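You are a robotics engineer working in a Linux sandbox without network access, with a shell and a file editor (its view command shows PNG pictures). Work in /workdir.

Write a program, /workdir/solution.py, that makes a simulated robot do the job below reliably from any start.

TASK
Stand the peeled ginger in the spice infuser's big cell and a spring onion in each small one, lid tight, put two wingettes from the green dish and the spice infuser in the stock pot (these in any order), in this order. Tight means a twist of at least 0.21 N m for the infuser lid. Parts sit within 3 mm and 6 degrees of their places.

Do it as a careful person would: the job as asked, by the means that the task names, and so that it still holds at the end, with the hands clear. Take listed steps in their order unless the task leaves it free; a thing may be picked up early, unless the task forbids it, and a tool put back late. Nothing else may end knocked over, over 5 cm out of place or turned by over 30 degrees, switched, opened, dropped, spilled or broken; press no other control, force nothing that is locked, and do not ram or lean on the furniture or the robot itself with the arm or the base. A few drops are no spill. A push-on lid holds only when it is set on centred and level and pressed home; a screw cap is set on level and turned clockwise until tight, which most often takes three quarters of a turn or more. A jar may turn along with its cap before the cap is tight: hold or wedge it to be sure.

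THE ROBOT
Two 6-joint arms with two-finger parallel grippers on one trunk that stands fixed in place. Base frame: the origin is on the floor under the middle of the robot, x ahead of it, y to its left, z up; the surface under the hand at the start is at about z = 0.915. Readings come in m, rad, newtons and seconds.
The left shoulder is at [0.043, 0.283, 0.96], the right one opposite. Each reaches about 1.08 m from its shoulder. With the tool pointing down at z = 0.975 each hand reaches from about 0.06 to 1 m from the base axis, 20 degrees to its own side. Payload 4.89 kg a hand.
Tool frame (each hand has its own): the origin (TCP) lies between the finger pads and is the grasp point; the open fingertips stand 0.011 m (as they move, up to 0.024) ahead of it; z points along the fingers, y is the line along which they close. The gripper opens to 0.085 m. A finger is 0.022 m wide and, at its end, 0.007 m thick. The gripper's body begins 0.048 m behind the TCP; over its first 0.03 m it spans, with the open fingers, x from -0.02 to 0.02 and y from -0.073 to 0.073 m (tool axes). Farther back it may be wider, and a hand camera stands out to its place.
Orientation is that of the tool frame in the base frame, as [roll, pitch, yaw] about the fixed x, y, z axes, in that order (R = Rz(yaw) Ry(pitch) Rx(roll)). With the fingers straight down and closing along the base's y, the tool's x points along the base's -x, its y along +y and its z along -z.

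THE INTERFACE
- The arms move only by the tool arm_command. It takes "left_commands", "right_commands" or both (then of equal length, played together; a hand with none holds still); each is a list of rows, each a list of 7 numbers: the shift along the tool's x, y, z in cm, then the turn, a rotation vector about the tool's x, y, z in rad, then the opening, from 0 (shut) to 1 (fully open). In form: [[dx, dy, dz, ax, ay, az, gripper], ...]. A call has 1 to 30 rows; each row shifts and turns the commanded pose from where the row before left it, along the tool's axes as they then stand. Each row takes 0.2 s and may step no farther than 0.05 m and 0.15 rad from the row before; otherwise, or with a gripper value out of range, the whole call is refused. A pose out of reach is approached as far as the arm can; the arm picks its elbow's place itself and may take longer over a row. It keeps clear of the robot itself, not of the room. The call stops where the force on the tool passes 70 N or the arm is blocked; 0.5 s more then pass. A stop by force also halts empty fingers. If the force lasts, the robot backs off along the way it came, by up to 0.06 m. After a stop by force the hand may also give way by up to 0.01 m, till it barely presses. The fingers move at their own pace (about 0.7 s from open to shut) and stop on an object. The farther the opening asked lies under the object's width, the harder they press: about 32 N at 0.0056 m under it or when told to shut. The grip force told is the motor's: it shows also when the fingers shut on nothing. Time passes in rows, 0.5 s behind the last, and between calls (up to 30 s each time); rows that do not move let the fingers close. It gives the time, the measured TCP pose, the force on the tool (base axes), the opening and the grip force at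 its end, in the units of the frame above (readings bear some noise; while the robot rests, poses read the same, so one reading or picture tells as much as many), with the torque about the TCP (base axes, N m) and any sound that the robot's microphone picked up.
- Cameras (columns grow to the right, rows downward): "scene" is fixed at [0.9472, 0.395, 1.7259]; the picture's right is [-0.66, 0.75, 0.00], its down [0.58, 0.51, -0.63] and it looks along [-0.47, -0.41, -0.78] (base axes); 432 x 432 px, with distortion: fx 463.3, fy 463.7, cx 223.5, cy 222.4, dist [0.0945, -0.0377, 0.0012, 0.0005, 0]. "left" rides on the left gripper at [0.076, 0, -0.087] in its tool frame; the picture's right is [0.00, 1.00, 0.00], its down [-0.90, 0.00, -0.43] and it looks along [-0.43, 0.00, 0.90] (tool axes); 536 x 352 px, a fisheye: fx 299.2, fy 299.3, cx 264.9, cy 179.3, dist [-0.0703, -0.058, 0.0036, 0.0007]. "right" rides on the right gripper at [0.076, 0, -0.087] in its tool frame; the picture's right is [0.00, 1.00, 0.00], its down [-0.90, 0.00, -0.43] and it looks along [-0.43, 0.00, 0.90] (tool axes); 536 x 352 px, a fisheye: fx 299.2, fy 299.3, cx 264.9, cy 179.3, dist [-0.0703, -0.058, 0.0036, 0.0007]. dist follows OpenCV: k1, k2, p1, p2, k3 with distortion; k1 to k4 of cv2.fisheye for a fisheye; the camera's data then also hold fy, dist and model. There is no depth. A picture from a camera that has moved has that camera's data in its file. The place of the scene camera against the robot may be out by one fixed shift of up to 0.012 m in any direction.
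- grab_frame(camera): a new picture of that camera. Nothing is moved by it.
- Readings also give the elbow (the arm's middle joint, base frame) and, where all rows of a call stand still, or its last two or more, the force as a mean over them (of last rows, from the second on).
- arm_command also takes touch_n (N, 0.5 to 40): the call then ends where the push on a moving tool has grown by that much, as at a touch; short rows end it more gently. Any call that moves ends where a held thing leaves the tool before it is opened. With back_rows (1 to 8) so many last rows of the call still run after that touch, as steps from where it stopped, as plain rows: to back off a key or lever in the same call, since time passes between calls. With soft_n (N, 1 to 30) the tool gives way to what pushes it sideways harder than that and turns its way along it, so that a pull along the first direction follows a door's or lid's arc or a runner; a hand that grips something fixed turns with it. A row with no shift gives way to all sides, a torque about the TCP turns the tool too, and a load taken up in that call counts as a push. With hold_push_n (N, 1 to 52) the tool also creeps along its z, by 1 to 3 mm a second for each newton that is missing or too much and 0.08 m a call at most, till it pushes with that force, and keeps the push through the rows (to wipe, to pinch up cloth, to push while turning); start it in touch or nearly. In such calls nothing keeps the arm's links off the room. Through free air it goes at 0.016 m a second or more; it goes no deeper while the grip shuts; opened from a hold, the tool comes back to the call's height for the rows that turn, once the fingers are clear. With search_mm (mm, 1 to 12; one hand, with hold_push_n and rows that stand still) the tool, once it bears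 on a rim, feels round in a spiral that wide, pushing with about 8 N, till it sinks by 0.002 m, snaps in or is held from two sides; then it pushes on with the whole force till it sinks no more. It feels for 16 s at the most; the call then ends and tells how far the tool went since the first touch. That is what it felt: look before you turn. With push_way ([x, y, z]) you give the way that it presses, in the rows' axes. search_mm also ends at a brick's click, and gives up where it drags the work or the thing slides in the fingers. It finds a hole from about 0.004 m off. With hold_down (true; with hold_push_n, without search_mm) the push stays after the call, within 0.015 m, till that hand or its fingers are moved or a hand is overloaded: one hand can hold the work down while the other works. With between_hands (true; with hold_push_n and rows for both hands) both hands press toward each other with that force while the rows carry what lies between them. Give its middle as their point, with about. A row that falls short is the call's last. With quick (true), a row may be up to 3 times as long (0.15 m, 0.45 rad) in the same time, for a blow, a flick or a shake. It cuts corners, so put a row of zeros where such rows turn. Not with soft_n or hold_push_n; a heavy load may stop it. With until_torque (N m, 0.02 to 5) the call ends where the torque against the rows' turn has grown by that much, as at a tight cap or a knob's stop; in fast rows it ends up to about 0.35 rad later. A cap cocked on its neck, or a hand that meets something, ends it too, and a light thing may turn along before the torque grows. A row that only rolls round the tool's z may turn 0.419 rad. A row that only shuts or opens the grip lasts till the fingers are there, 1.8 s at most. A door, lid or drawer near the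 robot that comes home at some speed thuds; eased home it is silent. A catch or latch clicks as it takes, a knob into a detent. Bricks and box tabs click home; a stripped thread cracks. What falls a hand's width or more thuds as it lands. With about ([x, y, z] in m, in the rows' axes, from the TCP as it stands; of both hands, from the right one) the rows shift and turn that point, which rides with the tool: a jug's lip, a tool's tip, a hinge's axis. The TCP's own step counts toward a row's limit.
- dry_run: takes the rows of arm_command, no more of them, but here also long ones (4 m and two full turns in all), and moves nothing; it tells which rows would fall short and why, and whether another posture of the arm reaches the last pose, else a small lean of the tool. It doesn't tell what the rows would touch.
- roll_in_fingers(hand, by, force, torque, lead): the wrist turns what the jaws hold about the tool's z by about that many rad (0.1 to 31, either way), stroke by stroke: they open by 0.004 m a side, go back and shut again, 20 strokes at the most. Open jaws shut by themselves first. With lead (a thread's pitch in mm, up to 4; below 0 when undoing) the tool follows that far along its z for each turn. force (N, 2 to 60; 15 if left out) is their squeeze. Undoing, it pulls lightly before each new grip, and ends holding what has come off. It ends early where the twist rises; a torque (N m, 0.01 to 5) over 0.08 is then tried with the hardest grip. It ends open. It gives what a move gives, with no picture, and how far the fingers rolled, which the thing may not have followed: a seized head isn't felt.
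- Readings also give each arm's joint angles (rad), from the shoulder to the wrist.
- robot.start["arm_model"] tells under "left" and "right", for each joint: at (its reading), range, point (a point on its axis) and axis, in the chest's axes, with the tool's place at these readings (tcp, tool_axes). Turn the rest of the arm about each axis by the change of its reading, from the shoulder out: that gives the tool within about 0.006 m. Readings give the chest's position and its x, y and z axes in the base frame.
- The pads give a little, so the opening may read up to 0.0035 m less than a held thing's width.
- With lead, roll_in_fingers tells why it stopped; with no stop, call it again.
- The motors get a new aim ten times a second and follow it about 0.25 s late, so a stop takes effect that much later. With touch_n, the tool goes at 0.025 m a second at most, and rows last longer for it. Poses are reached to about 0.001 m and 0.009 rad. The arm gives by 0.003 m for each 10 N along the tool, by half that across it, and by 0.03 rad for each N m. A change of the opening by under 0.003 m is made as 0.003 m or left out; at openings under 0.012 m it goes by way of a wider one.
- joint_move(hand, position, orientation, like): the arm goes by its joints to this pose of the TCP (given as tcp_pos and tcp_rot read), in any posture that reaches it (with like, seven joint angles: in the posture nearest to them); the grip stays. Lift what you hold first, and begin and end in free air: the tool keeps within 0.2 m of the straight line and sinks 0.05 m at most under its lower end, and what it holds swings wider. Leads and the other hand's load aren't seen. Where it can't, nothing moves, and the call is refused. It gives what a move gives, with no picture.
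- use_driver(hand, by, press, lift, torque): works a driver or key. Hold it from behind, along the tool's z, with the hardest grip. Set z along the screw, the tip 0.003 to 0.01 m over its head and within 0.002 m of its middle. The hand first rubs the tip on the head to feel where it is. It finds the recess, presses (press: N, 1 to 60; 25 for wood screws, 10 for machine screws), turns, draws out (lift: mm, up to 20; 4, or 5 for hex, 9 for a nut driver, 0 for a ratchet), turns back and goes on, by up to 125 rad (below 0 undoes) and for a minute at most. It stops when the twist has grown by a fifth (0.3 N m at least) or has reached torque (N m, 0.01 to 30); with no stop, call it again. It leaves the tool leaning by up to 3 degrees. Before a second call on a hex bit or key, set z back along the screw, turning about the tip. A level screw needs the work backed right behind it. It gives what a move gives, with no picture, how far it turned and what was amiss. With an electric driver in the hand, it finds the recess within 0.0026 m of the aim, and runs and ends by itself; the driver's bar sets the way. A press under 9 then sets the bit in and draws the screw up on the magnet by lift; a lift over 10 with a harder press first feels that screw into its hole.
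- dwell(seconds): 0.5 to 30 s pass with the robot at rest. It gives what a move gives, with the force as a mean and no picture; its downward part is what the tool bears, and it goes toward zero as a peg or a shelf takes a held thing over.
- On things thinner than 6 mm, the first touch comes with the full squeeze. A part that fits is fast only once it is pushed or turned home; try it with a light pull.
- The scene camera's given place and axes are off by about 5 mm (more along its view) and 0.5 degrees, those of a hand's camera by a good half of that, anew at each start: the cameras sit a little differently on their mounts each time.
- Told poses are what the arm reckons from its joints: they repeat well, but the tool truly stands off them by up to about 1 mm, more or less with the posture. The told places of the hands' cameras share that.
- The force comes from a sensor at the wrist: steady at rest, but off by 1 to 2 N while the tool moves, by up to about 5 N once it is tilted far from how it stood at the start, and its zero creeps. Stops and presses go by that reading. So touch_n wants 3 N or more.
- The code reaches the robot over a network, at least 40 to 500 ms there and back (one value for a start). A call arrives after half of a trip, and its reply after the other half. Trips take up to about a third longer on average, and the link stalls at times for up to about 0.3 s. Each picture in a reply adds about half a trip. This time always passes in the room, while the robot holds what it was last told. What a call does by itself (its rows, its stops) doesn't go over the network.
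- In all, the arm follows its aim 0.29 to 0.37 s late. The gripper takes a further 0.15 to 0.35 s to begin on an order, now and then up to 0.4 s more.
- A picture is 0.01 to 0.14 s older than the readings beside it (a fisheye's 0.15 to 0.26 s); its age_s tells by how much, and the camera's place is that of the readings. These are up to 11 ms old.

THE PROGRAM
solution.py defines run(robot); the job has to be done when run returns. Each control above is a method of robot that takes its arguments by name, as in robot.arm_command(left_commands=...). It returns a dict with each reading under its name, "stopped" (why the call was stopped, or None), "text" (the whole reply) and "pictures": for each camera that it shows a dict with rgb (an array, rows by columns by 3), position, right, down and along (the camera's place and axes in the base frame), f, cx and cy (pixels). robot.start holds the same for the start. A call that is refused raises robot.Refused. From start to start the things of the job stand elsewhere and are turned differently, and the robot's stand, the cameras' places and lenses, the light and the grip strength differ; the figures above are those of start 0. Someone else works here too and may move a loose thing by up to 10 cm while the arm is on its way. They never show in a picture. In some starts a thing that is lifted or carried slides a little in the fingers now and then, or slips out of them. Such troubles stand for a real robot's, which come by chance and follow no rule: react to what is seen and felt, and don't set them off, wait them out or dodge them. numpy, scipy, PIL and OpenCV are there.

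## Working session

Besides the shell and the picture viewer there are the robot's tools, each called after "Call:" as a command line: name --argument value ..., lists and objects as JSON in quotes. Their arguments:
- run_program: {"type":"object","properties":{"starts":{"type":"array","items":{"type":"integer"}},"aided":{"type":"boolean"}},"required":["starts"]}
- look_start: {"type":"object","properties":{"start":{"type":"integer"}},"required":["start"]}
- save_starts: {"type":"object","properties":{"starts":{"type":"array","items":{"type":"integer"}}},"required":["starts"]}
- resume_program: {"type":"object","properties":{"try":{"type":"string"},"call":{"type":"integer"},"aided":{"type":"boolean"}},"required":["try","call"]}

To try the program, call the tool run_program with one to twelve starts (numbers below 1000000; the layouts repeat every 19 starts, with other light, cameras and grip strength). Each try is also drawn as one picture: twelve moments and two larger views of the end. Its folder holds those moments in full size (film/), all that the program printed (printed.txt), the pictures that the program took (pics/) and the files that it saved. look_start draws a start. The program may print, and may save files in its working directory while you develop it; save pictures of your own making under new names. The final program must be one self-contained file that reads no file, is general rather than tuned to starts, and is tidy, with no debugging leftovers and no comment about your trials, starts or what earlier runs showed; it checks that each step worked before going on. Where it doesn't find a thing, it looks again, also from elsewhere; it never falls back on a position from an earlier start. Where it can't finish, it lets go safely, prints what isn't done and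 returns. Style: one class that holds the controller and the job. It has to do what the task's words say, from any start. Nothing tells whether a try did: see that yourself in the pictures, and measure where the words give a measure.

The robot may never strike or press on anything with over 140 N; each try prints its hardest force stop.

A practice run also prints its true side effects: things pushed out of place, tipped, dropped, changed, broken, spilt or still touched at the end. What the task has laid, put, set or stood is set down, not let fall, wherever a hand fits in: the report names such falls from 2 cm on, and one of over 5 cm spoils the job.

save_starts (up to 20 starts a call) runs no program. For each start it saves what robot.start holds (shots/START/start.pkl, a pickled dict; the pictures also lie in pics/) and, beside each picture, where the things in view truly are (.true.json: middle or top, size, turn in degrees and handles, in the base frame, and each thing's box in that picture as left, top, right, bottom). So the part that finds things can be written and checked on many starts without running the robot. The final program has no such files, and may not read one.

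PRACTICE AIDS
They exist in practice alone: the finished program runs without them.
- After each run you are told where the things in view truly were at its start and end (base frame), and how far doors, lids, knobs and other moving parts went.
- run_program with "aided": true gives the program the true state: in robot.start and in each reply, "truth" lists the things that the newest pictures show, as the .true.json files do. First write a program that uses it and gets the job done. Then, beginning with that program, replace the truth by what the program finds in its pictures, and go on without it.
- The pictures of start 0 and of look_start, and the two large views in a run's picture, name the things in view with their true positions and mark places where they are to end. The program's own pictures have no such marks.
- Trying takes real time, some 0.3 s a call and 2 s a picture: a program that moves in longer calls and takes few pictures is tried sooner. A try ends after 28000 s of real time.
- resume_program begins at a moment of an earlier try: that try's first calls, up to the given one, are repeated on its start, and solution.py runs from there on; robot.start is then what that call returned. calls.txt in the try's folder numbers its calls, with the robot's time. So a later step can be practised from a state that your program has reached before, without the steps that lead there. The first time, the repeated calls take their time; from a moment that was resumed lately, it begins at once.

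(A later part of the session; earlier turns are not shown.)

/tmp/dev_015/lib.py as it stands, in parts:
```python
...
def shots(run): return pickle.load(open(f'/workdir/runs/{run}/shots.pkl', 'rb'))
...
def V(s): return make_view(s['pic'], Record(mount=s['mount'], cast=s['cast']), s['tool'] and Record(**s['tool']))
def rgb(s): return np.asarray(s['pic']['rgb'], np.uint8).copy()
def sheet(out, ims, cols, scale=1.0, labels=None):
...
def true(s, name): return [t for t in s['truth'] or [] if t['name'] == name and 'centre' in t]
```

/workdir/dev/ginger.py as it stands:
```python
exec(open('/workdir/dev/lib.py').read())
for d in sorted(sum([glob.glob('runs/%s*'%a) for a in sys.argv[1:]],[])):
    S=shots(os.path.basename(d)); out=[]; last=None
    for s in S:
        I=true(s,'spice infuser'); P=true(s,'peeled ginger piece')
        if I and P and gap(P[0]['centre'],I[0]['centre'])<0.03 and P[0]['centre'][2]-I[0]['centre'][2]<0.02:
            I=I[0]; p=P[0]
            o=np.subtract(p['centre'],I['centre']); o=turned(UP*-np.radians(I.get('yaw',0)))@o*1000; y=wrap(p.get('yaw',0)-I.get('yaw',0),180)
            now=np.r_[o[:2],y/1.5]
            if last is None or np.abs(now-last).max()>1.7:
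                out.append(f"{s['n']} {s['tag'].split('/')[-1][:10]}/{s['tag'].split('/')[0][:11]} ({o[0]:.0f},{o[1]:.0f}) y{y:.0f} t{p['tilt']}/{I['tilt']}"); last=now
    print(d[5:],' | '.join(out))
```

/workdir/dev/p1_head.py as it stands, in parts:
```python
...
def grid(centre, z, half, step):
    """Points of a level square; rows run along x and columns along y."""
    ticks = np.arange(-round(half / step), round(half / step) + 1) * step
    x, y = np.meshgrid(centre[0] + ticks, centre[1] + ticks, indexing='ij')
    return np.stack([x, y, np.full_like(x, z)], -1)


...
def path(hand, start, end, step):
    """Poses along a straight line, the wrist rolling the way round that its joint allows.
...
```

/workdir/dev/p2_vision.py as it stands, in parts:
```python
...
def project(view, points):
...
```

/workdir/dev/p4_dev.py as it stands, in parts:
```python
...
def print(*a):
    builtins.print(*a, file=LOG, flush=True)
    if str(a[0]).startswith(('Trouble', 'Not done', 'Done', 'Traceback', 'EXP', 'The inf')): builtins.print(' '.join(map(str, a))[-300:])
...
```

Call:
run_program --starts '[171,172,173,175,176,178,179,180,182,185,186,188]' --aided true

```text
start 171: the program ran to its end; ended at 971 s after 417 calls; force stops 0; side effects: wingette was dropped, not set down; wingette was let fall 20 cm into its place; picture: runs/032_start171/film.png
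truly, at the start (base frame, m): spice infuser middle [0.407, 0.123, 0.945], turned -98.0 degrees; peeled ginger piece middle [0.6, 0.155, 0.947], turned 0.0 degrees; spring onion piece middle [0.522, 0.157, 0.947], turned -90.0 degrees; spring onion piece middle [0.522, 0.107, 0.947], turned -90.0 degrees; spring onion piece middle [0.586, 0.103, 0.947], turned -90.0 degrees; infuser lid middle [0.56, 0.228, 0.937], turned -90.0 degrees; wingette middle [0.742, 0.218, 0.931], turned -86.0 degrees; wingette middle [0.678, 0.218, 0.931], turned -94.0 degrees; stock pot middle [0.68, -0.217, 1.003], turned -90.0 degrees; chicken wing middle [0.739, -0.211, 0.936]; small white board middle [0.56, 0.175, 0.919], turned -90.0 degrees; salt canister lid middle [0.789, 0.077, 1.06], turned -28.0 degrees; red salt canister middle [0.789, 0.077, 0.989], turned -28.0 degrees; trivet middle [0.62, 0.39, 0.924], turned -90.0 degrees
truly, at the end (base frame, m): wingette middle [0.667, -0.044, 0.926], turned 1.0 degrees; trivet middle [0.62, 0.39, 0.924], turned -90.0 degrees; chicken wing middle [0.578, -0.582, 0.937]; chicken wing middle [0.636, -0.478, 0.938]; foam meat tray middle [0.623, -0.531, 0.938], turned -97.0 degrees; soaked meat pad middle [0.622, -0.533, 0.922], its own corners [[0.566, -0.391, 0.921], [0.529, -0.647, 0.921], [0.669, -0.67, 0.928], [0.708, -0.418, 0.925]], 100% lying open; small white board middle [0.562, 0.175, 0.919], turned -90.0 degrees; top pantry drawers pan drawer middle [0.447, -0.43, 0.782], slid to 0.0 (shut 0.0, open 0.475); chicken wing middle [0.692, -0.494, 0.943]; stock pot middle [0.68, -0.217, 1.003], turned -90.0 degrees; chicken wing middle [0.655, -0.586, 0.938]; pot holder middle [0.623, 0.618, 0.918], its own corners [[0.534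, 0.711, 0.919], [0.529, 0.534, 0.918], [0.706, 0.527, 0.919], [0.712, 0.704, 0.918]], 100% lying open
truly, parts that move: left rear knob turns from 180 (shut) to 0 (open) degrees: 180 at the start, 180 to 180 on the way, 180 at the end; left front knob turns from 180 (shut) to 0 (open) degrees: 180 at the start, 180 to 180 on the way, 180 at the end; top pantry drawers pan drawer slides from 0 (shut) to 475 (open) mm: 0 at the start, 0 to 0 on the way, 0 at the end
Trouble: INJ ginger 73 go [0.51 0.07 1.06].
Trouble: INJ onion 103 go [0.48 0.05 1.04].
Trouble: INJ onion 133 go [0.46 0.06 1.04].
Trouble: INJ lid 217 go [0.48 0.17 1.03].
Trouble: INJ wingette 316 go [ 0.6  -0.02  1.14].
Trouble: the left hand cannot get at the wingette.
Trouble: the left hand cannot get at the wingette.
Trouble: the left hand cannot get at the wingette.
Trouble: the left hand cannot get at the wingette.
Trouble: the left hand cannot get at the wingette.
Trouble: the left hand cannot get at the wingette.
Trouble: the left hand cannot get at the wingette.
Trouble: the left hand cannot get at the wingette.
Trouble: the left hand cannot get at the wingette.
Trouble: the left hand cannot get at the wingette.
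Trouble: the left hand cannot get at the wingette.
Not done: putting the wingettes in the pot

start 172: the program ran to its end; ended at 828 s after 382 calls; force stops 0; side effects: none; picture: runs/032_start172/film.png
truly, at the start (base frame, m): spice infuser middle [0.64, -0.098, 0.945], turned 24.0 degrees; peeled ginger piece middle [0.623, 0.054, 0.947], turned -6.0 degrees; spring onion piece middle [0.545, 0.065, 0.947], turned -96.0 degrees; spring onion piece middle [0.54, 0.015, 0.947], turned -96.0 degrees; spring onion piece middle [0.603, 0.004, 0.947], turned -96.0 degrees; infuser lid middle [0.559, 0.149, 0.937], turned -11.0 degrees; wingette middle [0.724, 0.115, 0.931], turned -94.0 degrees; wingette middle [0.788, 0.116, 0.931], turned -86.0 degrees; small white board middle [0.585, 0.078, 0.919], turned -96.0 degrees; stock pot middle [0.73, -0.317, 1.003], turned -90.0 degrees
truly, at the end (base frame, m): infuser lid middle [0.659, -0.301, 0.985], turned -104.0 degrees; wingette middle [0.728, -0.305, 0.952], turned 37.0 degrees; chicken wing middle [0.68, -0.362, 0.94]; top left drawers drawer middle [0.498, 0.415, 0.784], slid to 0.0 (shut 0.0, open 0.475); trivet middle [0.67, 0.29, 0.924], turned -90.0 degrees; pot holder middle [0.673, 0.518, 0.918], its own corners [[0.584, 0.611, 0.919], [0.579, 0.434, 0.918], [0.756, 0.427, 0.919], [0.762, 0.604, 0.918]], 100% lying open; stock pot middle [0.73, -0.317, 1.003], turned -90.0 degrees; top pantry drawers pan drawer middle [0.497, -0.53, 0.782], slid to 0.0 (shut 0.0, open 0.475); chicken wing middle [0.686, -0.578, 0.938]; chicken wing middle [0.628, -0.682, 0.937]
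truly, parts that move: top pantry drawers pan drawer slides from 0 (shut) to 475 (open) mm: 0 at the start, 0 to 0 on the way, 0 at the end; left front knob turns from 180 (shut) to 0 (open) degrees: 180 at the start, 180 to 180 on the way, 180 at the end; timer start button slides from 0 (shut) to 4 (open) mm: -0 at the start, -0 to -0 on the way, -0 at the end; left rear knob turns from 180 (shut) to 0 (open) degrees: 180 at the start, 180 to 180 on the way, 180 at the end; top left drawers drawer slides from 0 (shut) to 475 (open) mm: 0 at the start, 0 to 0 on the way, 0 at the end
Trouble: INJ ginger 62 seat [0.4  0.04 1.04].
Trouble: INJ onion 144 go [0.43 0.05 1.04].
Trouble: INJ onion 168 go [0.43 0.05 1.04].
Trouble: INJ lid 221 go [0.47 0.08 1.03].
Trouble: INJ wingette 338 go [ 0.6  -0.03  1.15].
Done.

start 173: the program ran to its end; ended at 662 s after 289 calls; force stops 0; side effects: none; picture: runs/032_start173/film.png
truly, at the start (base frame, m): spice infuser middle [0.668, 0.026, 0.945], turned 166.0 degrees; peeled ginger piece middle [0.593, 0.089, 0.947], turned -1.0 degrees; spring onion piece middle [0.515, 0.093, 0.947], turned -91.0 degrees; spring onion piece middle [0.514, 0.043, 0.947], turned -91.0 degrees; spring onion piece middle [0.578, 0.038, 0.947], turned -91.0 degrees; infuser lid middle [0.539, 0.146, 0.937], turned 91.0 degrees; wingette middle [0.678, 0.168, 0.931], turned -94.0 degrees; wingette middle [0.742, 0.168, 0.931], turned -86.0 degrees; trivet middle [0.62, 0.34, 0.924], turned -90.0 degrees; small white board middle [0.553, 0.11, 0.919], turned -91.0 degrees; green dish middle [0.71, 0.168, 0.921], turned -90.0 degrees; salt canister lid middle [0.789, 0.027, 1.06], turned -28.0 degrees; ginger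 root middle [0.82, 0.32, 0.929], turned -70.0 degrees; stock pot middle [0.68, -0.267, 1.003], turned -90.0 degrees; red salt canister middle [0.789, 0.027, 0.989], turned -28.0 degrees
truly, at the end (base frame, m): infuser lid middle [0.608, -0.251, 0.985], turned -8.0 degrees; wingette middle [0.701, -0.261, 0.95], turned 127.0 degrees; trivet middle [0.62, 0.34, 0.924], turned -90.0 degrees; chicken wing middle [0.636, -0.528, 0.938]; chicken wing middle [0.578, -0.632, 0.937]; stock pot middle [0.68, -0.267, 1.003], turned -90.0 degrees; top left drawers drawer middle [0.448, 0.465, 0.784], slid to 0.0 (shut 0.0, open 0.475); foam meat tray middle [0.623, -0.581, 0.938], turned -97.0 degrees; pot holder middle [0.623, 0.568, 0.918], its own corners [[0.534, 0.661, 0.919], [0.529, 0.484, 0.918], [0.706, 0.477, 0.919], [0.712, 0.654, 0.918]], 100% lying open; top pantry drawers pan drawer middle [0.447, -0.48, 0.782], slid to 0.0 (shut 0.0, open 0.475); soaked meat pad middle [0.622, -0.583, 0.922], its own corners [[0.566, -0.441, 0.921], [0.529, -0.697, 0.921], [0.669, -0.72, 0.928], [0.708, -0.468, 0.925]], 100% lying open; chicken wing middle [0.692, -0.544, 0.943]; small white board middle [0.553, 0.11, 0.919], turned -91.0 degrees; chicken wing middle [0.655, -0.637, 0.938]
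truly, parts that move: top pantry drawers pan drawer slides from 0 (shut) to 475 (open) mm: 0 at the start, 0 to 0 on the way, 0 at the end; top left drawers drawer slides from 0 (shut) to 475 (open) mm: 0 at the start, 0 to 0 on the way, 0 at the end; left rear knob turns from 180 (shut) to 0 (open) degrees: 180 at the start, 180 to 180 on the way, 180 at the end; left front knob turns from 180 (shut) to 0 (open) degrees: 180 at the start, 180 to 180 on the way, 180 at the end
Trouble: stopped in row 12 (left hand): the held thing left the tool; the commanded pose is now the measured one.
Trouble: INJ onion 127 seat [0.38 0.02 1.04].
Trouble: INJ lid 145 go [0.47 0.11 1.03].
Trouble: INJ wingette 235 go [0.54 0.07 0.99].
Done.

start 175: the program ran to its end; ended at 865 s after 358 calls; force stops 0; side effects: none; picture: runs/032_start175/film.png
truly, at the start (base frame, m): spice infuser middle [0.454, -0.002, 0.945], turned -179.0 degrees; peeled ginger piece middle [0.6, 0.105, 0.947], turned 0.0 degrees; spring onion piece middle [0.522, 0.107, 0.947], turned -90.0 degrees; spring onion piece middle [0.522, 0.057, 0.947], turned -90.0 degrees; spring onion piece middle [0.586, 0.053, 0.947], turned -90.0 degrees; infuser lid middle [0.56, 0.178, 0.937], turned -90.0 degrees; wingette middle [0.742, 0.168, 0.931], turned -86.0 degrees; wingette middle [0.678, 0.168, 0.931], turned -94.0 degrees; trivet middle [0.62, 0.34, 0.924], turned -90.0 degrees; small white board middle [0.56, 0.125, 0.919], turned -90.0 degrees; stock pot middle [0.68, -0.267, 1.003], turned -90.0 degrees; chicken wing middle [0.633, -0.304, 0.94]; green dish middle [0.71, 0.168, 0.921], turned -90.0 degrees; pot holder middle [0.623, 0.568, 0.918], its own corners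 [[0.534, 0.661, 0.919], [0.529, 0.484, 0.918], [0.706, 0.477, 0.919], [0.712, 0.654, 0.918]], 100% lying open; salt canister lid middle [0.789, 0.027, 1.06], turned -28.0 degrees; chicken wing middle [0.739, -0.261, 0.936]
truly, at the end (base frame, m): infuser lid middle [0.607, -0.25, 0.985], turned -120.0 degrees; wingette middle [0.699, -0.263, 0.952], turned -165.0 degrees; trivet middle [0.62, 0.34, 0.924], turned -90.0 degrees; chicken wing middle [0.634, -0.306, 0.94]; chicken wing middle [0.636, -0.528, 0.938]; chicken wing middle [0.578, -0.632, 0.937]; stock pot middle [0.68, -0.267, 1.003], turned -90.0 degrees; foam meat tray middle [0.623, -0.581, 0.938], turned -97.0 degrees; top left drawers drawer middle [0.448, 0.465, 0.784], slid to 0.0 (shut 0.0, open 0.475); pot holder middle [0.623, 0.568, 0.918], its own corners [[0.534, 0.661, 0.919], [0.529, 0.484, 0.918], [0.706, 0.477, 0.919], [0.712, 0.654, 0.918]], 100% lying open; top pantry drawers pan drawer middle [0.447, -0.48, 0.782], slid to 0.0 (shut 0.0, open 0.475); soaked meat pad middle [0.622, -0.583, 0.922], its own corners [[0.566, -0.441, 0.921], [0.529, -0.697, 0.921], [0.669, -0.72, 0.928], [0.708, -0.468, 0.925]], 100% lying open; small white board middle [0.56, 0.125, 0.919], turned -90.0 degrees; chicken wing middle [0.692, -0.544, 0.943]; chicken wing middle [0.655, -0.636, 0.938]
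truly, parts that move: left front knob turns from 180 (shut) to 0 (open) degrees: 180 at the start, 180 to 180 on the way, 180 at the end; left rear knob turns from 180 (shut) to 0 (open) degrees: 180 at the start, 180 to 180 on the way, 180 at the end; top left drawers drawer slides from 0 (shut) to 475 (open) mm: 0 at the start, 0 to 0 on the way, 0 at the end; top pantry drawers pan drawer slides from 0 (shut) to 475 (open) mm: 0 at the start, 0 to 0 on the way, 0 at the end
Trouble: INJ ginger 59 go [ 0.39 -0.05  1.06].
Trouble: INJ onion 110 seat [0.38 0.04 1.03].
Trouble: INJ onion 125 go [0.43 0.06 1.04].
Trouble: stopped in row 20 (left hand): the held thing left the tool; the commanded pose is now the measured one.
Trouble: INJ lid 213 go [0.33 0.06 1.03].
Trouble: INJ wingette 304 go [0.54 0.08 1.09].
Done.

start 176: the program ran to its end; ended at 784 s after 320 calls; force stops 0; side effects: none; picture: runs/032_start176/film.png
truly, at the start (base frame, m): spice infuser middle [0.567, -0.054, 0.945], turned 107.0 degrees; peeled ginger piece middle [0.65, 0.105, 0.947], turned 0.0 degrees; spring onion piece middle [0.572, 0.107, 0.947], turned -90.0 degrees; spring onion piece middle [0.572, 0.057, 0.947], turned -90.0 degrees; spring onion piece middle [0.636, 0.053, 0.947], turned -90.0 degrees; infuser lid middle [0.61, 0.178, 0.937], turned -90.0 degrees; wingette middle [0.728, 0.168, 0.931], turned -94.0 degrees; wingette middle [0.792, 0.168, 0.931], turned -86.0 degrees; stock pot middle [0.721, -0.254, 1.003], turned -90.0 degrees; chicken wing middle [0.674, -0.29, 0.94]; chicken wing middle [0.781, -0.247, 0.936]; salt canister lid middle [0.839, 0.027, 1.06], turned -28.0 degrees; small white board middle [0.61, 0.125,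 0.919], turned -90.0 degrees; red salt canister middle [0.839, 0.027, 0.989], turned -28.0 degrees
truly, at the end (base frame, m): infuser lid middle [0.65, -0.238, 0.985], turned 144.0 degrees; wingette middle [0.736, -0.248, 0.953], turned -139.0 degrees; trivet middle [0.67, 0.34, 0.924], turned -90.0 degrees; chicken wing middle [0.676, -0.296, 0.94]; top left drawers drawer middle [0.498, 0.465, 0.784], slid to 0.0 (shut 0.0, open 0.475); top pantry drawers pan drawer middle [0.497, -0.48, 0.782], slid to 0.0 (shut 0.0, open 0.475); chicken wing middle [0.686, -0.528, 0.938]; chicken wing middle [0.628, -0.632, 0.937]; foam meat tray middle [0.673, -0.581, 0.938], turned -97.0 degrees; stock pot middle [0.721, -0.254, 1.003], turned -90.0 degrees; pot holder middle [0.673, 0.568, 0.918], its own corners [[0.584, 0.661, 0.919], [0.579, 0.484, 0.918], [0.756, 0.477, 0.919], [0.762, 0.654, 0.918]], 100% lying open; soaked meat pad middle [0.672, -0.583, 0.922], its own corners [[0.616, -0.441, 0.921], [0.579, -0.697, 0.921], [0.719, -0.72, 0.928], [0.758, -0.468, 0.925]], 100% lying open; small white board middle [0.61, 0.125, 0.919], turned -90.0 degrees
truly, parts that move: top pantry drawers pan drawer slides from 0 (shut) to 475 (open) mm: 0 at the start, 0 to 0 on the way, 0 at the end; left front knob turns from 180 (shut) to 0 (open) degrees: 180 at the start, 180 to 180 on the way, 180 at the end; left rear knob turns from 180 (shut) to 0 (open) degrees: 180 at the start, 180 to 180 on the way, 180 at the end; top left drawers drawer slides from 0 (shut) to 475 (open) mm: 0 at the start, 0 to 0 on the way, 0 at the end
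Trouble: INJ ginger 60 go [ 0.49 -0.01  1.06].
Trouble: INJ onion 108 go [0.61 0.05 1.04].
Trouble: INJ onion 142 go [0.45 0.04 1.04].
Done.

start 178: the program ran to its end; ended at 896 s after 334 calls; force stops 0; side effects: none; picture: runs/032_start178/film.png
truly, at the start (base frame, m): spice infuser middle [0.523, 0.104, 0.945], turned 140.0 degrees; peeled ginger piece middle [0.7, 0.205, 0.947], turned 0.0 degrees; spring onion piece middle [0.622, 0.207, 0.947], turned -90.0 degrees; spring onion piece middle [0.622, 0.157, 0.947], turned -90.0 degrees; spring onion piece middle [0.686, 0.153, 0.947], turned -90.0 degrees; infuser lid middle [0.608, 0.3, 0.935], turned 161.0 degrees; wingette middle [0.851, 0.265, 0.931], turned -87.0 degrees; wingette middle [0.787, 0.267, 0.931], turned -95.0 degrees; small white board middle [0.66, 0.225, 0.919], turned -90.0 degrees; trivet middle [0.72, 0.44, 0.924], turned -90.0 degrees; green dish middle [0.819, 0.266, 0.921], turned -91.0 degrees; salt canister lid middle [0.889, 0.127, 1.06], turned -28.0 degrees
truly, at the end (base frame, m): infuser lid middle [0.706, -0.152, 0.985], turned 68.0 degrees; wingette middle [0.794, -0.164, 0.951], turned 37.0 degrees; chicken wing middle [0.678, -0.532, 0.937]; top pantry drawers pan drawer middle [0.547, -0.38, 0.782], slid to 0.0 (shut 0.0, open 0.475); small white board middle [0.66, 0.225, 0.919], turned -90.0 degrees; trivet middle [0.72, 0.44, 0.924], turned -90.0 degrees; foam meat tray middle [0.723, -0.481, 0.938], turned -97.0 degrees; chicken wing middle [0.736, -0.428, 0.938]; soaked meat pad middle [0.722, -0.483, 0.922], its own corners [[0.666, -0.341, 0.921], [0.629, -0.597, 0.921], [0.769, -0.62, 0.928], [0.808, -0.368, 0.925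]], 100% lying open
truly, parts that move: top pantry drawers pan drawer slides from 0 (shut) to 475 (open) mm: 0 at the start, 0 to 0 on the way, 0 at the end; left rear knob turns from 180 (shut) to 0 (open) degrees: 180 at the start, 180 to 180 on the way, 180 at the end; pan cupboard door turns from 0 (shut) to 108 (open) degrees: 0 at the start, 0 to 0 on the way, 0 at the end
Trouble: INJ ginger 60 go [0.47 0.06 1.06].
Trouble: INJ onion 148 go [0.67 0.14 1.04].
Trouble: INJ lid 190 go [0.47 0.08 1.03].
Trouble: INJ wingette 306 go [0.67 0.02 1.14].
Done.

start 179: the program ran to its end; ended at 756 s after 323 calls; force stops 0; side effects: none; picture: runs/032_start179/film.png
truly, at the start (base frame, m): spice infuser middle [0.493, 0.06, 0.945], turned 152.0 degrees; peeled ginger piece middle [0.7, 0.105, 0.947], turned 0.0 degrees; spring onion piece middle [0.622, 0.107, 0.947], turned -90.0 degrees; spring onion piece middle [0.622, 0.057, 0.947], turned -90.0 degrees; spring onion piece middle [0.686, 0.053, 0.947], turned -90.0 degrees; infuser lid middle [0.682, 0.169, 0.937], turned 10.0 degrees; wingette middle [0.857, 0.162, 0.931], turned -87.0 degrees; stock pot top [0.78, -0.267, 0.92], turned -90.0 degrees; wingette middle [0.792, 0.164, 0.931], turned -95.0 degrees; trivet middle [0.72, 0.34, 0.924], turned -90.0 degrees; small white board middle [0.66, 0.125, 0.919], turned -90.0 degrees; stock pot middle [0.78, -0.267, 1.003], turned -90.0 degrees; chicken wing middle [0.733, -0.304, 0.94]; top left drawers drawer middle [0.548, 0.465, 0.784], slid to 0.0 (shut 0.0, open 0.475)
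truly, at the end (base frame, m): infuser lid middle [0.709, -0.252, 0.985], turned 40.0 degrees; stock pot top [0.78, -0.267, 0.92], turned -90.0 degrees; wingette middle [0.79, -0.249, 0.953], turned -144.0 degrees; top left drawers drawer middle [0.548, 0.465, 0.784], slid to 0.0 (shut 0.0, open 0.475); top pantry drawers pan drawer middle [0.547, -0.48, 0.782], slid to 0.0 (shut 0.0, open 0.475); trivet middle [0.72, 0.34, 0.924], turned -90.0 degrees
truly, parts that move: top left drawers drawer slides from 0 (shut) to 475 (open) mm: 0 at the start, 0 to 0 on the way, 0 at the end; top pantry drawers pan drawer slides from 0 (shut) to 475 (open) mm: 0 at the start, 0 to 0 on the way, 0 at the end; left rear knob turns from 180 (shut) to 0 (open) degrees: 180 at the start, 180 to 180 on the way, 180 at the end; left front knob turns from 180 (shut) to 0 (open) degrees: 180 at the start, 180 to 180 on the way, 180 at the end
Trouble: INJ ginger 59 go [0.63 0.09 1.06].
Trouble: INJ onion 107 go [0.62 0.11 1.04].
Trouble: INJ onion 122 go [0.64 0.04 1.04].
Trouble: INJ lid 176 go [0.56 0.11 1.02].
Done.

start 180: the program ran to its end; ended at 755 s after 334 calls; force stops 0; side effects: none; picture: runs/032_start180/film.png
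truly, at the start (base frame, m): spice infuser middle [0.621, 0.072, 0.945], turned -108.0 degrees; peeled ginger piece middle [0.8, 0.155, 0.947], turned 0.0 degrees; spring onion piece middle [0.722, 0.157, 0.947], turned -90.0 degrees; spring onion piece middle [0.722, 0.107, 0.947], turned -90.0 degrees; spring onion piece middle [0.786, 0.103, 0.947], turned -90.0 degrees; infuser lid middle [0.714, 0.24, 0.937], turned -155.0 degrees; wingette middle [0.942, 0.218, 0.931], turned -86.0 degrees; wingette middle [0.878, 0.218, 0.931], turned -94.0 degrees
truly, at the end (base frame, m): infuser lid middle [0.927, -0.153, 0.985], turned -157.0 degrees; wingette middle [0.854, -0.2, 0.948], turned 24.0 degrees
truly, parts that move: left rear knob turns from 180 (shut) to 0 (open) degrees: 180 at the start, 180 to 180 on the way, 180 at the end; top left drawers drawer slides from 0 (shut) to 475 (open) mm: 0 at the start, 0 to 0 on the way, 0 at the end; left front knob turns from 180 (shut) to 0 (open) degrees: 180 at the start, 180 to 180 on the way, 180 at the end
Trouble: INJ ginger 59 go [0.65 0.1  1.06].
Trouble: INJ onion 92 go [0.66 0.03 1.04].
Trouble: INJ lid 163 go [0.57 0.12 0.98].
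Trouble: the lid does not go into its place.
Done.

start 182: the program ran to its end; ended at 622 s after 271 calls; force stops 0; side effects: none; picture: runs/032_start182/film.png
truly, at the start (base frame, m): spice infuser middle [0.697, 0.106, 0.945], turned -54.0 degrees; peeled ginger piece middle [0.8, 0.255, 0.947], turned 0.0 degrees; spring onion piece middle [0.722, 0.257, 0.947], turned -90.0 degrees; spring onion piece middle [0.722, 0.207, 0.947], turned -90.0 degrees; spring onion piece middle [0.786, 0.203, 0.947], turned -90.0 degrees; infuser lid middle [0.706, 0.329, 0.937], turned -36.0 degrees; wingette middle [0.883, 0.315, 0.931], turned -92.0 degrees; stock pot top [0.88, -0.117, 0.92], turned -90.0 degrees; wingette middle [0.947, 0.318, 0.931], turned -84.0 degrees; small white board middle [0.76, 0.275, 0.919], turned -90.0 degrees; trivet middle [0.82, 0.49, 0.924], turned -90.0 degrees
truly, at the end (base frame, m): infuser lid middle [0.879, -0.111, 0.985], turned -137.0 degrees; wingette middle [0.869, -0.177, 0.942], turned 61.0 degrees
Trouble: INJ lid 126 go [0.67 0.27 0.98].
Trouble: INJ wingette 216 go [0.78 0.26 0.97].
Done.

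start 185: the program ran to its end; ended at 844 s after 314 calls; force stops 0; side effects: none; picture: runs/032_start185/film.png
truly, at the start (base frame, m): spice infuser middle [0.784, 0.013, 0.945], turned 163.0 degrees; peeled ginger piece middle [0.676, 0.099, 0.947], turned 7.0 degrees; spring onion piece middle [0.599, 0.092, 0.947], turned -83.0 degrees; spring onion piece middle [0.605, 0.042, 0.947], turned -83.0 degrees; spring onion piece middle [0.669, 0.046, 0.947], turned -83.0 degrees; infuser lid middle [0.623, 0.196, 0.937], turned -84.0 degrees; wingette middle [0.794, 0.165, 0.931], turned -93.0 degrees; wingette middle [0.858, 0.166, 0.931], turned -85.0 degrees; small white board middle [0.634, 0.114, 0.919], turned -83.0 degrees; trivet middle [0.72, 0.34, 0.924], turned -90.0 degrees; chicken wing middle [0.733, -0.304, 0.94]; stock pot middle [0.78, -0.267, 1.003], turned -90.0 degrees
truly, at the end (base frame, m): infuser lid middle [0.708, -0.25, 0.985], turned 152.0 degrees; wingette middle [0.802, -0.262, 0.951], turned -147.0 degrees; top left drawers drawer middle [0.548, 0.465, 0.784], slid to 0.0 (shut 0.0, open 0.475); top pantry drawers pan drawer middle [0.547, -0.48, 0.782], slid to 0.0 (shut 0.0, open 0.475); trivet middle [0.72, 0.34, 0.924], turned -90.0 degrees; chicken wing middle [0.734, -0.307, 0.94]
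truly, parts that move: top pantry drawers pan drawer slides from 0 (shut) to 475 (open) mm: 0 at the start, 0 to 0 on the way, 0 at the end; top left drawers drawer slides from 0 (shut) to 475 (open) mm: 0 at the start, 0 to 0 on the way, 0 at the end; left rear knob turns from 180 (shut) to 0 (open) degrees: 180 at the start, 180 to 180 on the way, 180 at the end; left front knob turns from 180 (shut) to 0 (open) degrees: 180 at the start, 180 to 180 on the way, 180 at the end
Trouble: stopped in row 19 (left hand): the held thing left the tool; the commanded pose is now the measured one.
Trouble: INJ onion 130 go [0.5  0.08 1.04].
Trouble: INJ onion 145 go [0.67 0.05 1.04].
Trouble: INJ lid 184 go [0.49 0.12 0.98].
Done.

start 186: the program ran to its end; ended at 744 s after 292 calls; force stops 0; side effects: none; picture: runs/032_start186/film.png
truly, at the start (base frame, m): spice infuser middle [0.526, 0.03, 0.945], turned -27.0 degrees; peeled ginger piece middle [0.6, 0.155, 0.947], turned 0.0 degrees; spring onion piece middle [0.522, 0.157, 0.947], turned -90.0 degrees; spring onion piece middle [0.522, 0.107, 0.947], turned -90.0 degrees; spring onion piece middle [0.586, 0.103, 0.947], turned -90.0 degrees; infuser lid middle [0.501, 0.243, 0.936], turned 72.0 degrees; wingette middle [0.678, 0.218, 0.931], turned -94.0 degrees; stock pot top [0.68, -0.217, 0.92], turned -90.0 degrees; wingette middle [0.742, 0.218, 0.931], turned -86.0 degrees; stock pot middle [0.68, -0.217, 1.003], turned -90.0 degrees; chicken wing middle [0.633, -0.254, 0.94]; small white board middle [0.56, 0.175, 0.919], turned -90.0 degrees; chicken wing middle [0.739, -0.211, 0.936]; trivet middle [0.62, 0.39, 0.924], turned -90.0 degrees; salt canister lid middle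 [0.789, 0.077, 1.06], turned -28.0 degrees; green dish middle [0.71, 0.218, 0.921], turned -90.0 degrees
truly, at the end (base frame, m): infuser lid middle [0.608, -0.199, 0.985], turned -56.0 degrees; wingette middle [0.697, -0.205, 0.945], turned 176.0 degrees; trivet middle [0.62, 0.39, 0.924], turned -90.0 degrees; chicken wing middle [0.578, -0.582, 0.937]; chicken wing middle [0.636, -0.478, 0.938]; foam meat tray middle [0.623, -0.531, 0.938], turned -97.0 degrees; soaked meat pad middle [0.622, -0.533, 0.922], its own corners [[0.566, -0.391, 0.921], [0.529, -0.647, 0.921], [0.669, -0.67, 0.928], [0.708, -0.418, 0.925]], 100% lying open; small white board middle [0.56, 0.175, 0.919], turned -90.0 degrees; top pantry drawers pan drawer middle [0.447, -0.43, 0.782], slid to 0.0 (shut 0.0, open 0.475); chicken wing middle [0.692, -0.494, 0.943]; stock pot middle [0.68, -0.217, 1.003], turned -90.0 degrees; chicken wing middle [0.655, -0.586, 0.938]; pot holder middle [0.623, 0.618, 0.918], its own corners [[0.534, 0.711, 0.919], [0.529, 0.534, 0.918], [0.706, 0.527, 0.919], [0.712, 0.704, 0.918]], 100% lying open
truly, parts that move: top pantry drawers pan drawer slides from 0 (shut) to 475 (open) mm: 0 at the start, 0 to 0 on the way, 0 at the end; left front knob turns from 180 (shut) to 0 (open) degrees: 180 at the start, 180 to 180 on the way, 180 at the end; left rear knob turns from 180 (shut) to 0 (open) degrees: 180 at the start, 180 to 180 on the way, 180 at the end
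Trouble: INJ ginger 59 go [0.6  0.16 1.05].
Trouble: INJ onion 122 go [0.5  0.13 1.04].
Trouble: INJ wingette 265 go [0.55 0.11 1.14].
Done.

start 188: the program ran to its end; ended at 833 s after 359 calls; force stops 0; side effects: none; picture: runs/032_start188/film.png
truly, at the start (base frame, m): spice infuser middle [0.682, 0.032, 0.945], turned -18.0 degrees; peeled ginger piece middle [0.684, 0.197, 0.947], turned -4.0 degrees; spring onion piece middle [0.606, 0.204, 0.947], turned -94.0 degrees; spring onion piece middle [0.603, 0.154, 0.947], turned -94.0 degrees; spring onion piece middle [0.667, 0.146, 0.947], turned -94.0 degrees; infuser lid middle [0.609, 0.279, 0.937], turned -15.0 degrees; wingette middle [0.842, 0.268, 0.931], turned -86.0 degrees; wingette middle [0.778, 0.268, 0.931], turned -94.0 degrees; chicken wing middle [0.733, -0.204, 0.94]; stock pot middle [0.78, -0.167, 1.003], turned -90.0 degrees; small white board middle [0.646, 0.219, 0.919], turned -94.0 degrees
truly, at the end (base frame, m): wingette middle [0.76, -0.183, 0.95], turned -94.0 degrees; chicken wing middle [0.678, -0.532, 0.937]; small white board middle [0.646, 0.219, 0.919], turned -94.0 degrees; top pantry drawers pan drawer middle [0.547, -0.38, 0.782], slid to 0.0 (shut 0.0, open 0.475); trivet middle [0.72, 0.44, 0.924], turned -90.0 degrees; foam meat tray middle [0.723, -0.481, 0.938], turned -97.0 degrees; chicken wing middle [0.736, -0.428, 0.938]; soaked meat pad middle [0.722, -0.483, 0.922], its own corners [[0.666, -0.341, 0.921], [0.629, -0.597, 0.921], [0.769, -0.62, 0.928], [0.808, -0.368, 0.925]], 100% lying open
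truly, parts that move: top pantry drawers pan drawer slides from 0 (shut) to 475 (open) mm: 0 at the start, 0 to 0 on the way, 0 at the end; left rear knob turns from 180 (shut) to 0 (open) degrees: 180 at the start, 180 to 180 on the way, 180 at the end; left front knob turns from 180 (shut) to 0 (open) degrees: 180 at the start, 180 to 180 on the way, 180 at the end
Trouble: INJ ginger 59 go [0.47 0.06 1.04].
Trouble: stopped in row 8 (left hand): the held thing left the tool; the commanded pose is now the measured one.
Trouble: INJ onion 140 go [ 0.56 -0.03  1.04].
Trouble: INJ onion 185 go [0.5  0.05 1.04].
Trouble: INJ wingette 331 go [0.61 0.16 1.09].
Done.
```

```bash
cd /workdir && python3 dev/ginger.py 032 | cut -c1-330 | head -20; grep -A12 "INJ wingette" runs/032_start171/log.txt | cut -c1-220; echo; grep -A42 "INJ lid" runs/032_start180/log.txt | cut -c1-200
```

```text
032_start171 97 fill_infus/view_infuse (-11,0) y2 t0/0
032_start172 105 fill_infus/view_infuse (-14,-2) y8 t0/0 | 206 fill_infus/view_infuse (-13,1) y-2 t0/0
032_start173 70 fill_infus/view_infuse (-11,-1) y-2 t0/0
032_start175 101 fill_infus/view_infuse (-12,1) y0 t180/0
032_start176 84 fill_infus/view_infuse (-12,-1) y2 t0/0
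032_start178 109 fill_infus/view_infuse (-12,0) y2 t0/0
032_start179 83 fill_infus/view_infuse (-11,0) y-3 t0/0
032_start180 83 fill_infus/view_infuse (-12,-2) y0 t0/0 | 154 fill_infus/view_infuse (-13,2) y0 t0/0 | 232 tighten/view_closed (-14,2) y3 t0/0
032_start182 69 fill_infus/view_infuse (-12,1) y-1 t0/0
032_start185 94 fill_infus/view_infuse (-12,-1) y-3 t0/0
032_start186 83 fill_infus/view_infuse (-11,0) y-2 t0/0
032_start188 116 fill_infus/view_infuse (-13,0) y0 t180/0
Trouble: INJ wingette 316 go [ 0.6  -0.02  1.14].
[317 742s]      right ['set_fingers'] 1 {} off [-0.9  0.1  0.3] z 1.1437 F [-0.8, 0.4, 0.0] Mz 0.01 w 0.0563 0.0 
[318 743s]      right ['rise'] 1 {} off [-0.7  0.1  0.2] z 1.1437 F [-0.8, 0.4, 0.2] Mz 0.01 w 0.0563 0.1 
[321 746s]   spot wingette (array([ 0.6658, -0.0448]), 'yaw', 2, 'tilt', 0.0, {'score': 0.7195}, 'err [-1.2 -0.8] true z 0.926 yaw 1.0 tilt 0')
[325 756s]   choose plan_grasp right None 0.0s
[326 760s]   choose plan_grasp left None 0.0s
Trouble: the left hand cannot get at the wingette.
[330 768s]   choose plan_grasp left (array([0.679, 0.22 , 0.946]), (1.5009831567151235, array([0., 0.])), 'cost', 0.19, 'gap', 0.0531) 0.0s
[333 774s]   spot wingette (array([0.679, 0.221]), 'yaw', 86, 'tilt', 0.0, {'score': 0.606}, 'err [1. 3.] true z 0.931 yaw -94.0 tilt 0')
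[333 774s]   choose plan_grasp left (array([0.679, 0.221, 0.946]), (1.5009831567151235, array([0., 0.])), 'cost', 0.0, 'gap', 0.0534) 0.0s
[334 779s]      left ['lower'] 20 {'touch_n': 4} off [-0.1 -0.5  1. ] z 0.947 F [0.8, 0.0, 1.3] Mz -0.02 w 0.0512 0.1 
[335 781s]      left ['set_fingers'] 1 {} off [ 0.  -0.5  0.5] z 0.9467 F [0.2, 0.0, 0.7] Mz -0.03 w 0.0317 9.1 
[335 781s]   choose set_down left (array([0.54  , 0.134 , 0.9497]), (0.7853981633974483, array([0., 0.])), 'cost', 2.39, 'gap', 0.1382) 0.0s

Trouble: INJ lid 163 go [0.57 0.12 0.98].
[164 334s]      left ['set_fingers'] 1 {} off [0.  0.6 0. ] z 0.9765 F [0.5, -0.6, -0.6] Mz 0.0 w 0.0439 0.0 
[168 339s]   spot lid (array([0.5665, 0.1235]), 'yaw', 0, 'tilt', 0.0, {'score': 0.6547}, 'err [-0.5 -0.5] true z 0.929 yaw -159.0 tilt 0')
[172 347s]   spot infuser (array([0.5662, 0.0005]), 'yaw', 0, 'tilt', 0.0, {'rim': 0.9895, 'dividers': 0.9286}, 'err [-0.8  0.5] true z 0.945 yaw 0.0 tilt 0')
        cells [(1.1, -1, 0.83), (1.0, -6, 0.55), (0.4, 1, 0.52), (0.9, 10, 0.57)]
[172 347s]   choose plan_grasp left (array([0.5665, 0.1235, 0.9543]), (0.0, array([0., 0.])), 'cost', 0.02, 'gap', 0.0359) 0.0s
[175 351s]   spot lid (array([0.5669, 0.1238]), 'yaw', 0, 'tilt', 0.0, {'score': 0.6261}, 'err [-0.1 -0.2] true z 0.929 yaw -159.0 tilt 0')
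[175 351s]   choose plan_grasp left (array([0.5669, 0.1238, 0.9543]), (0.0, array([0., 0.])), 'cost', 0.0, 'gap', 0.0361) 0.0s
[176 356s]      left ['lower'] 19 {'touch_n': 4} off [ 0.3  0.  -0.5] z 0.9538 F [0.2, -0.1, 0.6] Mz 0.01 w 0.0463 0.1 
[177 358s]      left ['set_fingers'] 1 {} off [ 0.3  0.  -0.3] z 0.9539 F [0.0, -0.5, 0.7] Mz 0.0 w 0.0221 37.9 
[180 365s]   spot infuser (array([0.5658, 0.0006]), 'yaw', 0, 'tilt', 0.0, {'rim': 0.9442, 'dividers': 0.8571}, 'err [-1.2  0.6] true z 0.945 yaw 0.0 tilt 0')
[180 365s]   seat foot [ 3.9147 -0.9308 38.9054]
[181 370s]      left ['seat'] 25 {'touch_n': 3} off [-0.9  0.1  8.5] z 1.0154 F [0.2, -1.0, -0.9] Mz -0.01 w 0.0216 37.3  row 22 (left hand): the force on the tool changed by as much as 
[182 371s]      left ['rise'] 1 {} off [-0.7 -0.3 -0.2] z 1.0192 F [-0.1, -0.5, -0.9] Mz -0.02 w 0.0216 37.7 
[183 374s]      left ['seat'] 11 {'touch_n': 3} off [-0.5  0.3  4.3] z 1.0112 F [0.2, 0.0, 0.2] Mz 0.01 w 0.0216 38.1  row 10 (left hand): the force on the tool changed by as much as 
[184 375s]      left ['rise'] 1 {} off [-0.6  0.  -0.2] z 1.015 F [-0.3, -0.5, -0.5] Mz 0.0 w 0.0216 37.9 
[185 377s]      left ['seat'] 8 {'touch_n': 3} off [0.7 0.  4.1] z 1.011 F [0.3, -0.2, 0.5] Mz 0.0 w 0.0216 37.4  row 7 (left hand): the force on the tool changed by as much as w
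[186 378s]      left ['rise'] 1 {} off [-0.4  0.6  0. ] z 1.015 F [0.0, -0.2, -0.6] Mz -0.02 w 0.0216 37.2 
[187 380s]      left ['seat'] 8 {'touch_n': 3} off [ 0.3 -0.3  4.1] z 1.011 F [0.3, -0.2, 0.8] Mz 0.0 w 0.0216 38.2  row 8 (left hand): the force on the tool changed by as much as w
[188 381s]      left ['rise'] 1 {} off [ 0.2 -0.   0.1] z 1.0151 F [0.1, -0.5, -0.8] Mz 0.0 w 0.0216 38.5 
[189 383s]      left ['seat'] 8 {'touch_n': 3} off [-0.6  0.4  5.9] z 1.0128 F [0.5, -0.1, -0.6] Mz 0.0 w 0.0216 37.6  row 6 (left hand): the force on the tool changed by as much as w
[190 384s]      left ['rise'] 1 {} off [-0.5  0.1  0. ] z 1.0168 F [0.4, -0.5, -0.4] Mz -0.01 w 0.0216 38.1 
[191 386s]      left ['seat'] 9 {'touch_n': 3} off [ 0.4 -0.1  3.9] z 1.0108 F [0.2, 0.3, 0.5] Mz 0.0 w 0.0216 37.9  row 9 (left hand): the force on the tool changed by as much as w
[192 387s]      left ['rise'] 1 {} off [-0.6  0.2  0.3] z 1.0151 F [-0.1, -0.2, -0.7] Mz 0.0 w 0.0216 38.0 
     GINGER 193 [-13.   1.  -1.   2.   0.   0.] [0.567, 0.001, 0.945]
[193 389s]      left ['seat'] 8 {'touch_n': 3} off [-0.1  0.4  4. ] z 1.0109 F [0.2, -0.1, 0.3] Mz 0.0 w 0.0216 37.9  row 8 (left hand): the force on the tool changed by as much as w
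[194 390s]      left ['rise'] 1 {} off [ 0.3  0.2 -0.2] z 1.0147 F [0.1, -0.2, -0.6] Mz -0.01 w 0.0216 37.9 
[195 392s]      left ['seat'] 8 {'touch_n': 3} off [-0.2  0.1  3.9] z 1.0108 F [0.6, -0.3, 0.6] Mz 0.01 w 0.0216 37.9  row 8 (left hand): the force on the tool changed by as much as w
[196 393s]      left ['rise'] 1 {} off [-0.3 -0.   0.2] z 1.015 F [0.0, -0.4, -0.2] Mz 0.0 w 0.0216 37.7 
     GINGER 197 [-15.   1.  -2.   2.   0.   0.] [0.567, 0.004, 0.945]
[197 396s]      left ['seat'] 8 {'touch_n': 3} off [ 0.5 -0.5  4. ] z 1.0109 F [0.5, -0.2, 0.6] Mz 0.0 w 0.0216 37.6  row 8 (left hand): the force on the tool changed by as much as w
[198 396s]      left ['rise'] 1 {} off [ 0.2 -0.3 -0.3] z 1.0146 F [-0.1, -0.1, -0.5] Mz -0.01 w 0.0216 38.1 
[199 398s]      left ['seat'] 8 {'touch_n': 3} off [-0.4  0.5  5.7] z 1.0126 F [-0.2, -0.2, 0.5] Mz -0.01 w 0.0216 38.0  row 6 (left hand): the force on the tool changed by as much as w
[200 399s]      left ['rise'] 1 {} off [-0.3  0.4  0. ] z 1.0166 F [-0.1, -0.5, -0.4] Mz 0.0 w 0.0216 37.8 
[201 402s]      left ['seat'] 9 {'touch_n': 3} off [-0.3  0.5  5. ] z 1.0119 F [0.8, -0.8, 0.4] Mz 0.0 w 0.0216 37.3  row 8 (left hand): the force on the tool changed by as much as w
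[202 402s]      left ['rise'] 1 {} off [-0.3  0.3 -0.1] z 1.0158 F [0.1, -0.2, -0.9] Mz -0.01 w 0.0216 37.7 
Trouble: the lid does not go into its place.
[203 404s]   choose set_down left (array([0.5641, 0.1233, 0.9539]), (1.9634954084936211, array([0., 0.])), 'cost', 1.22, 'gap', 0.0557) 0.0s
[205 409s]      left ['lower'] 15 {'touch_n': 3} off [ 0.7  0.1 10.4] z 0.9583 F [0.2, -0.5, 0.7] Mz 0.01 w 0.0216 37.6  row 11 (left hand): the force on the tool changed by as much as 
[206 411s]      left ['set_fingers'] 1 {} off [0.5 0.1 0. ] z 0.9583 F [-0.1, -0.4, 0.2] Mz 0.01 w 0.0372 0.1 
[211 422s]   spot infuser (array([0.5656, 0.0043]), 'yaw', -2, 'tilt', 0.0, {'rim': 0.9884, 'dividers': 0.8774}, 'err [-0.4  0.3] true z 0.945 yaw -1.0 tilt 0')
        cells [(2.2, 0, 0.81), (1.1, -9, 0.55), (0.8, -9, 0.52), (0.6, -9, 0.56)]
[211 422s]   choose plan_grasp left (array([0.5665, 0.12  , 0.9543]), (0.1308996938995752, array([0., 0.])), 'cost', 0.0, 'gap', 0.0299) 0.0s
```

```bash
cd /workdir && grep -h "seat foot" runs/03[12]*/log.txt runs/029*/log.txt | awk '{gsub(/[\[\]]/," "); if ($NF<45) printf "%.1f,%.1f ", $(NF-2), $(NF-1)}'; echo; cat > /tmp/g.py <<'E'
exec(open('/workdir/dev/lib.py').read())
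ims=[];L=[]
for d in sorted(glob.glob('runs/032*')):
    k=0
    for s in shots(os.path.basename(d)):
        T=true(s,'peeled ginger piece')
        if T and s['cam']=='left' and s['tag'].startswith('pick') and 60<T[0]['tilt']<120:
            v=V(s); c=np.array(T[0]['centre'])
            if np.linalg.norm(v.origin-c)>0.2 or k>0: continue
            k+=1
            g=grid(c,c[2]+0.004,0.04,0.0003); px=project(v,g).astype(np.float32)
            ims.append(cv2.remap(rgb(s),px[...,0],px[...,1],cv2.INTER_CUBIC)[::-1,::-1].copy()); L.append(f"{d[-3:]} {s['n']} y{T[0].get('yaw')} t{T[0]['tilt']}")
            if len(ims)==1: print(T[0])
sheet('/tmp/s.png',ims,4,1.0,L)
E
python3 /tmp/g.py
```

```text
-1.1,0.4 -0.4,-0.4 1.0,0.3 0.5,-0.2 0.9,0.2 0.2,0.2 -0.3,-0.3 -0.5,0.7 0.0,-0.1 1.5,-0.1 0.8,-0.4 -0.5,-0.2 0.8,0.1 -0.7,0.9 2.0,-0.3 0.5,0.2 0.1,0.4 0.4,-0.5 1.5,-0.1 3.9,-0.9 -0.1,0.2 0.2,-0.1 1.7,0.0 0.4,-0.2 1.4,0.3 0.3,-0.5 -0.0,0.5 1.4,-0.3 -1.1,0.8 -0.5,0.8 -0.4,-0.0 0.8,-0.1 -0.5,0.4 -0.1,0.2 -0.1,-0.4 
{'name': 'peeled ginger piece', 'centre': [0.368, 0.105, 0.923], 'size': [0.016, 0.03, 0.049], 'yaw': -176.0, 'tilt': 90, 'foot_top_z': [0.914, 0.932]}
```

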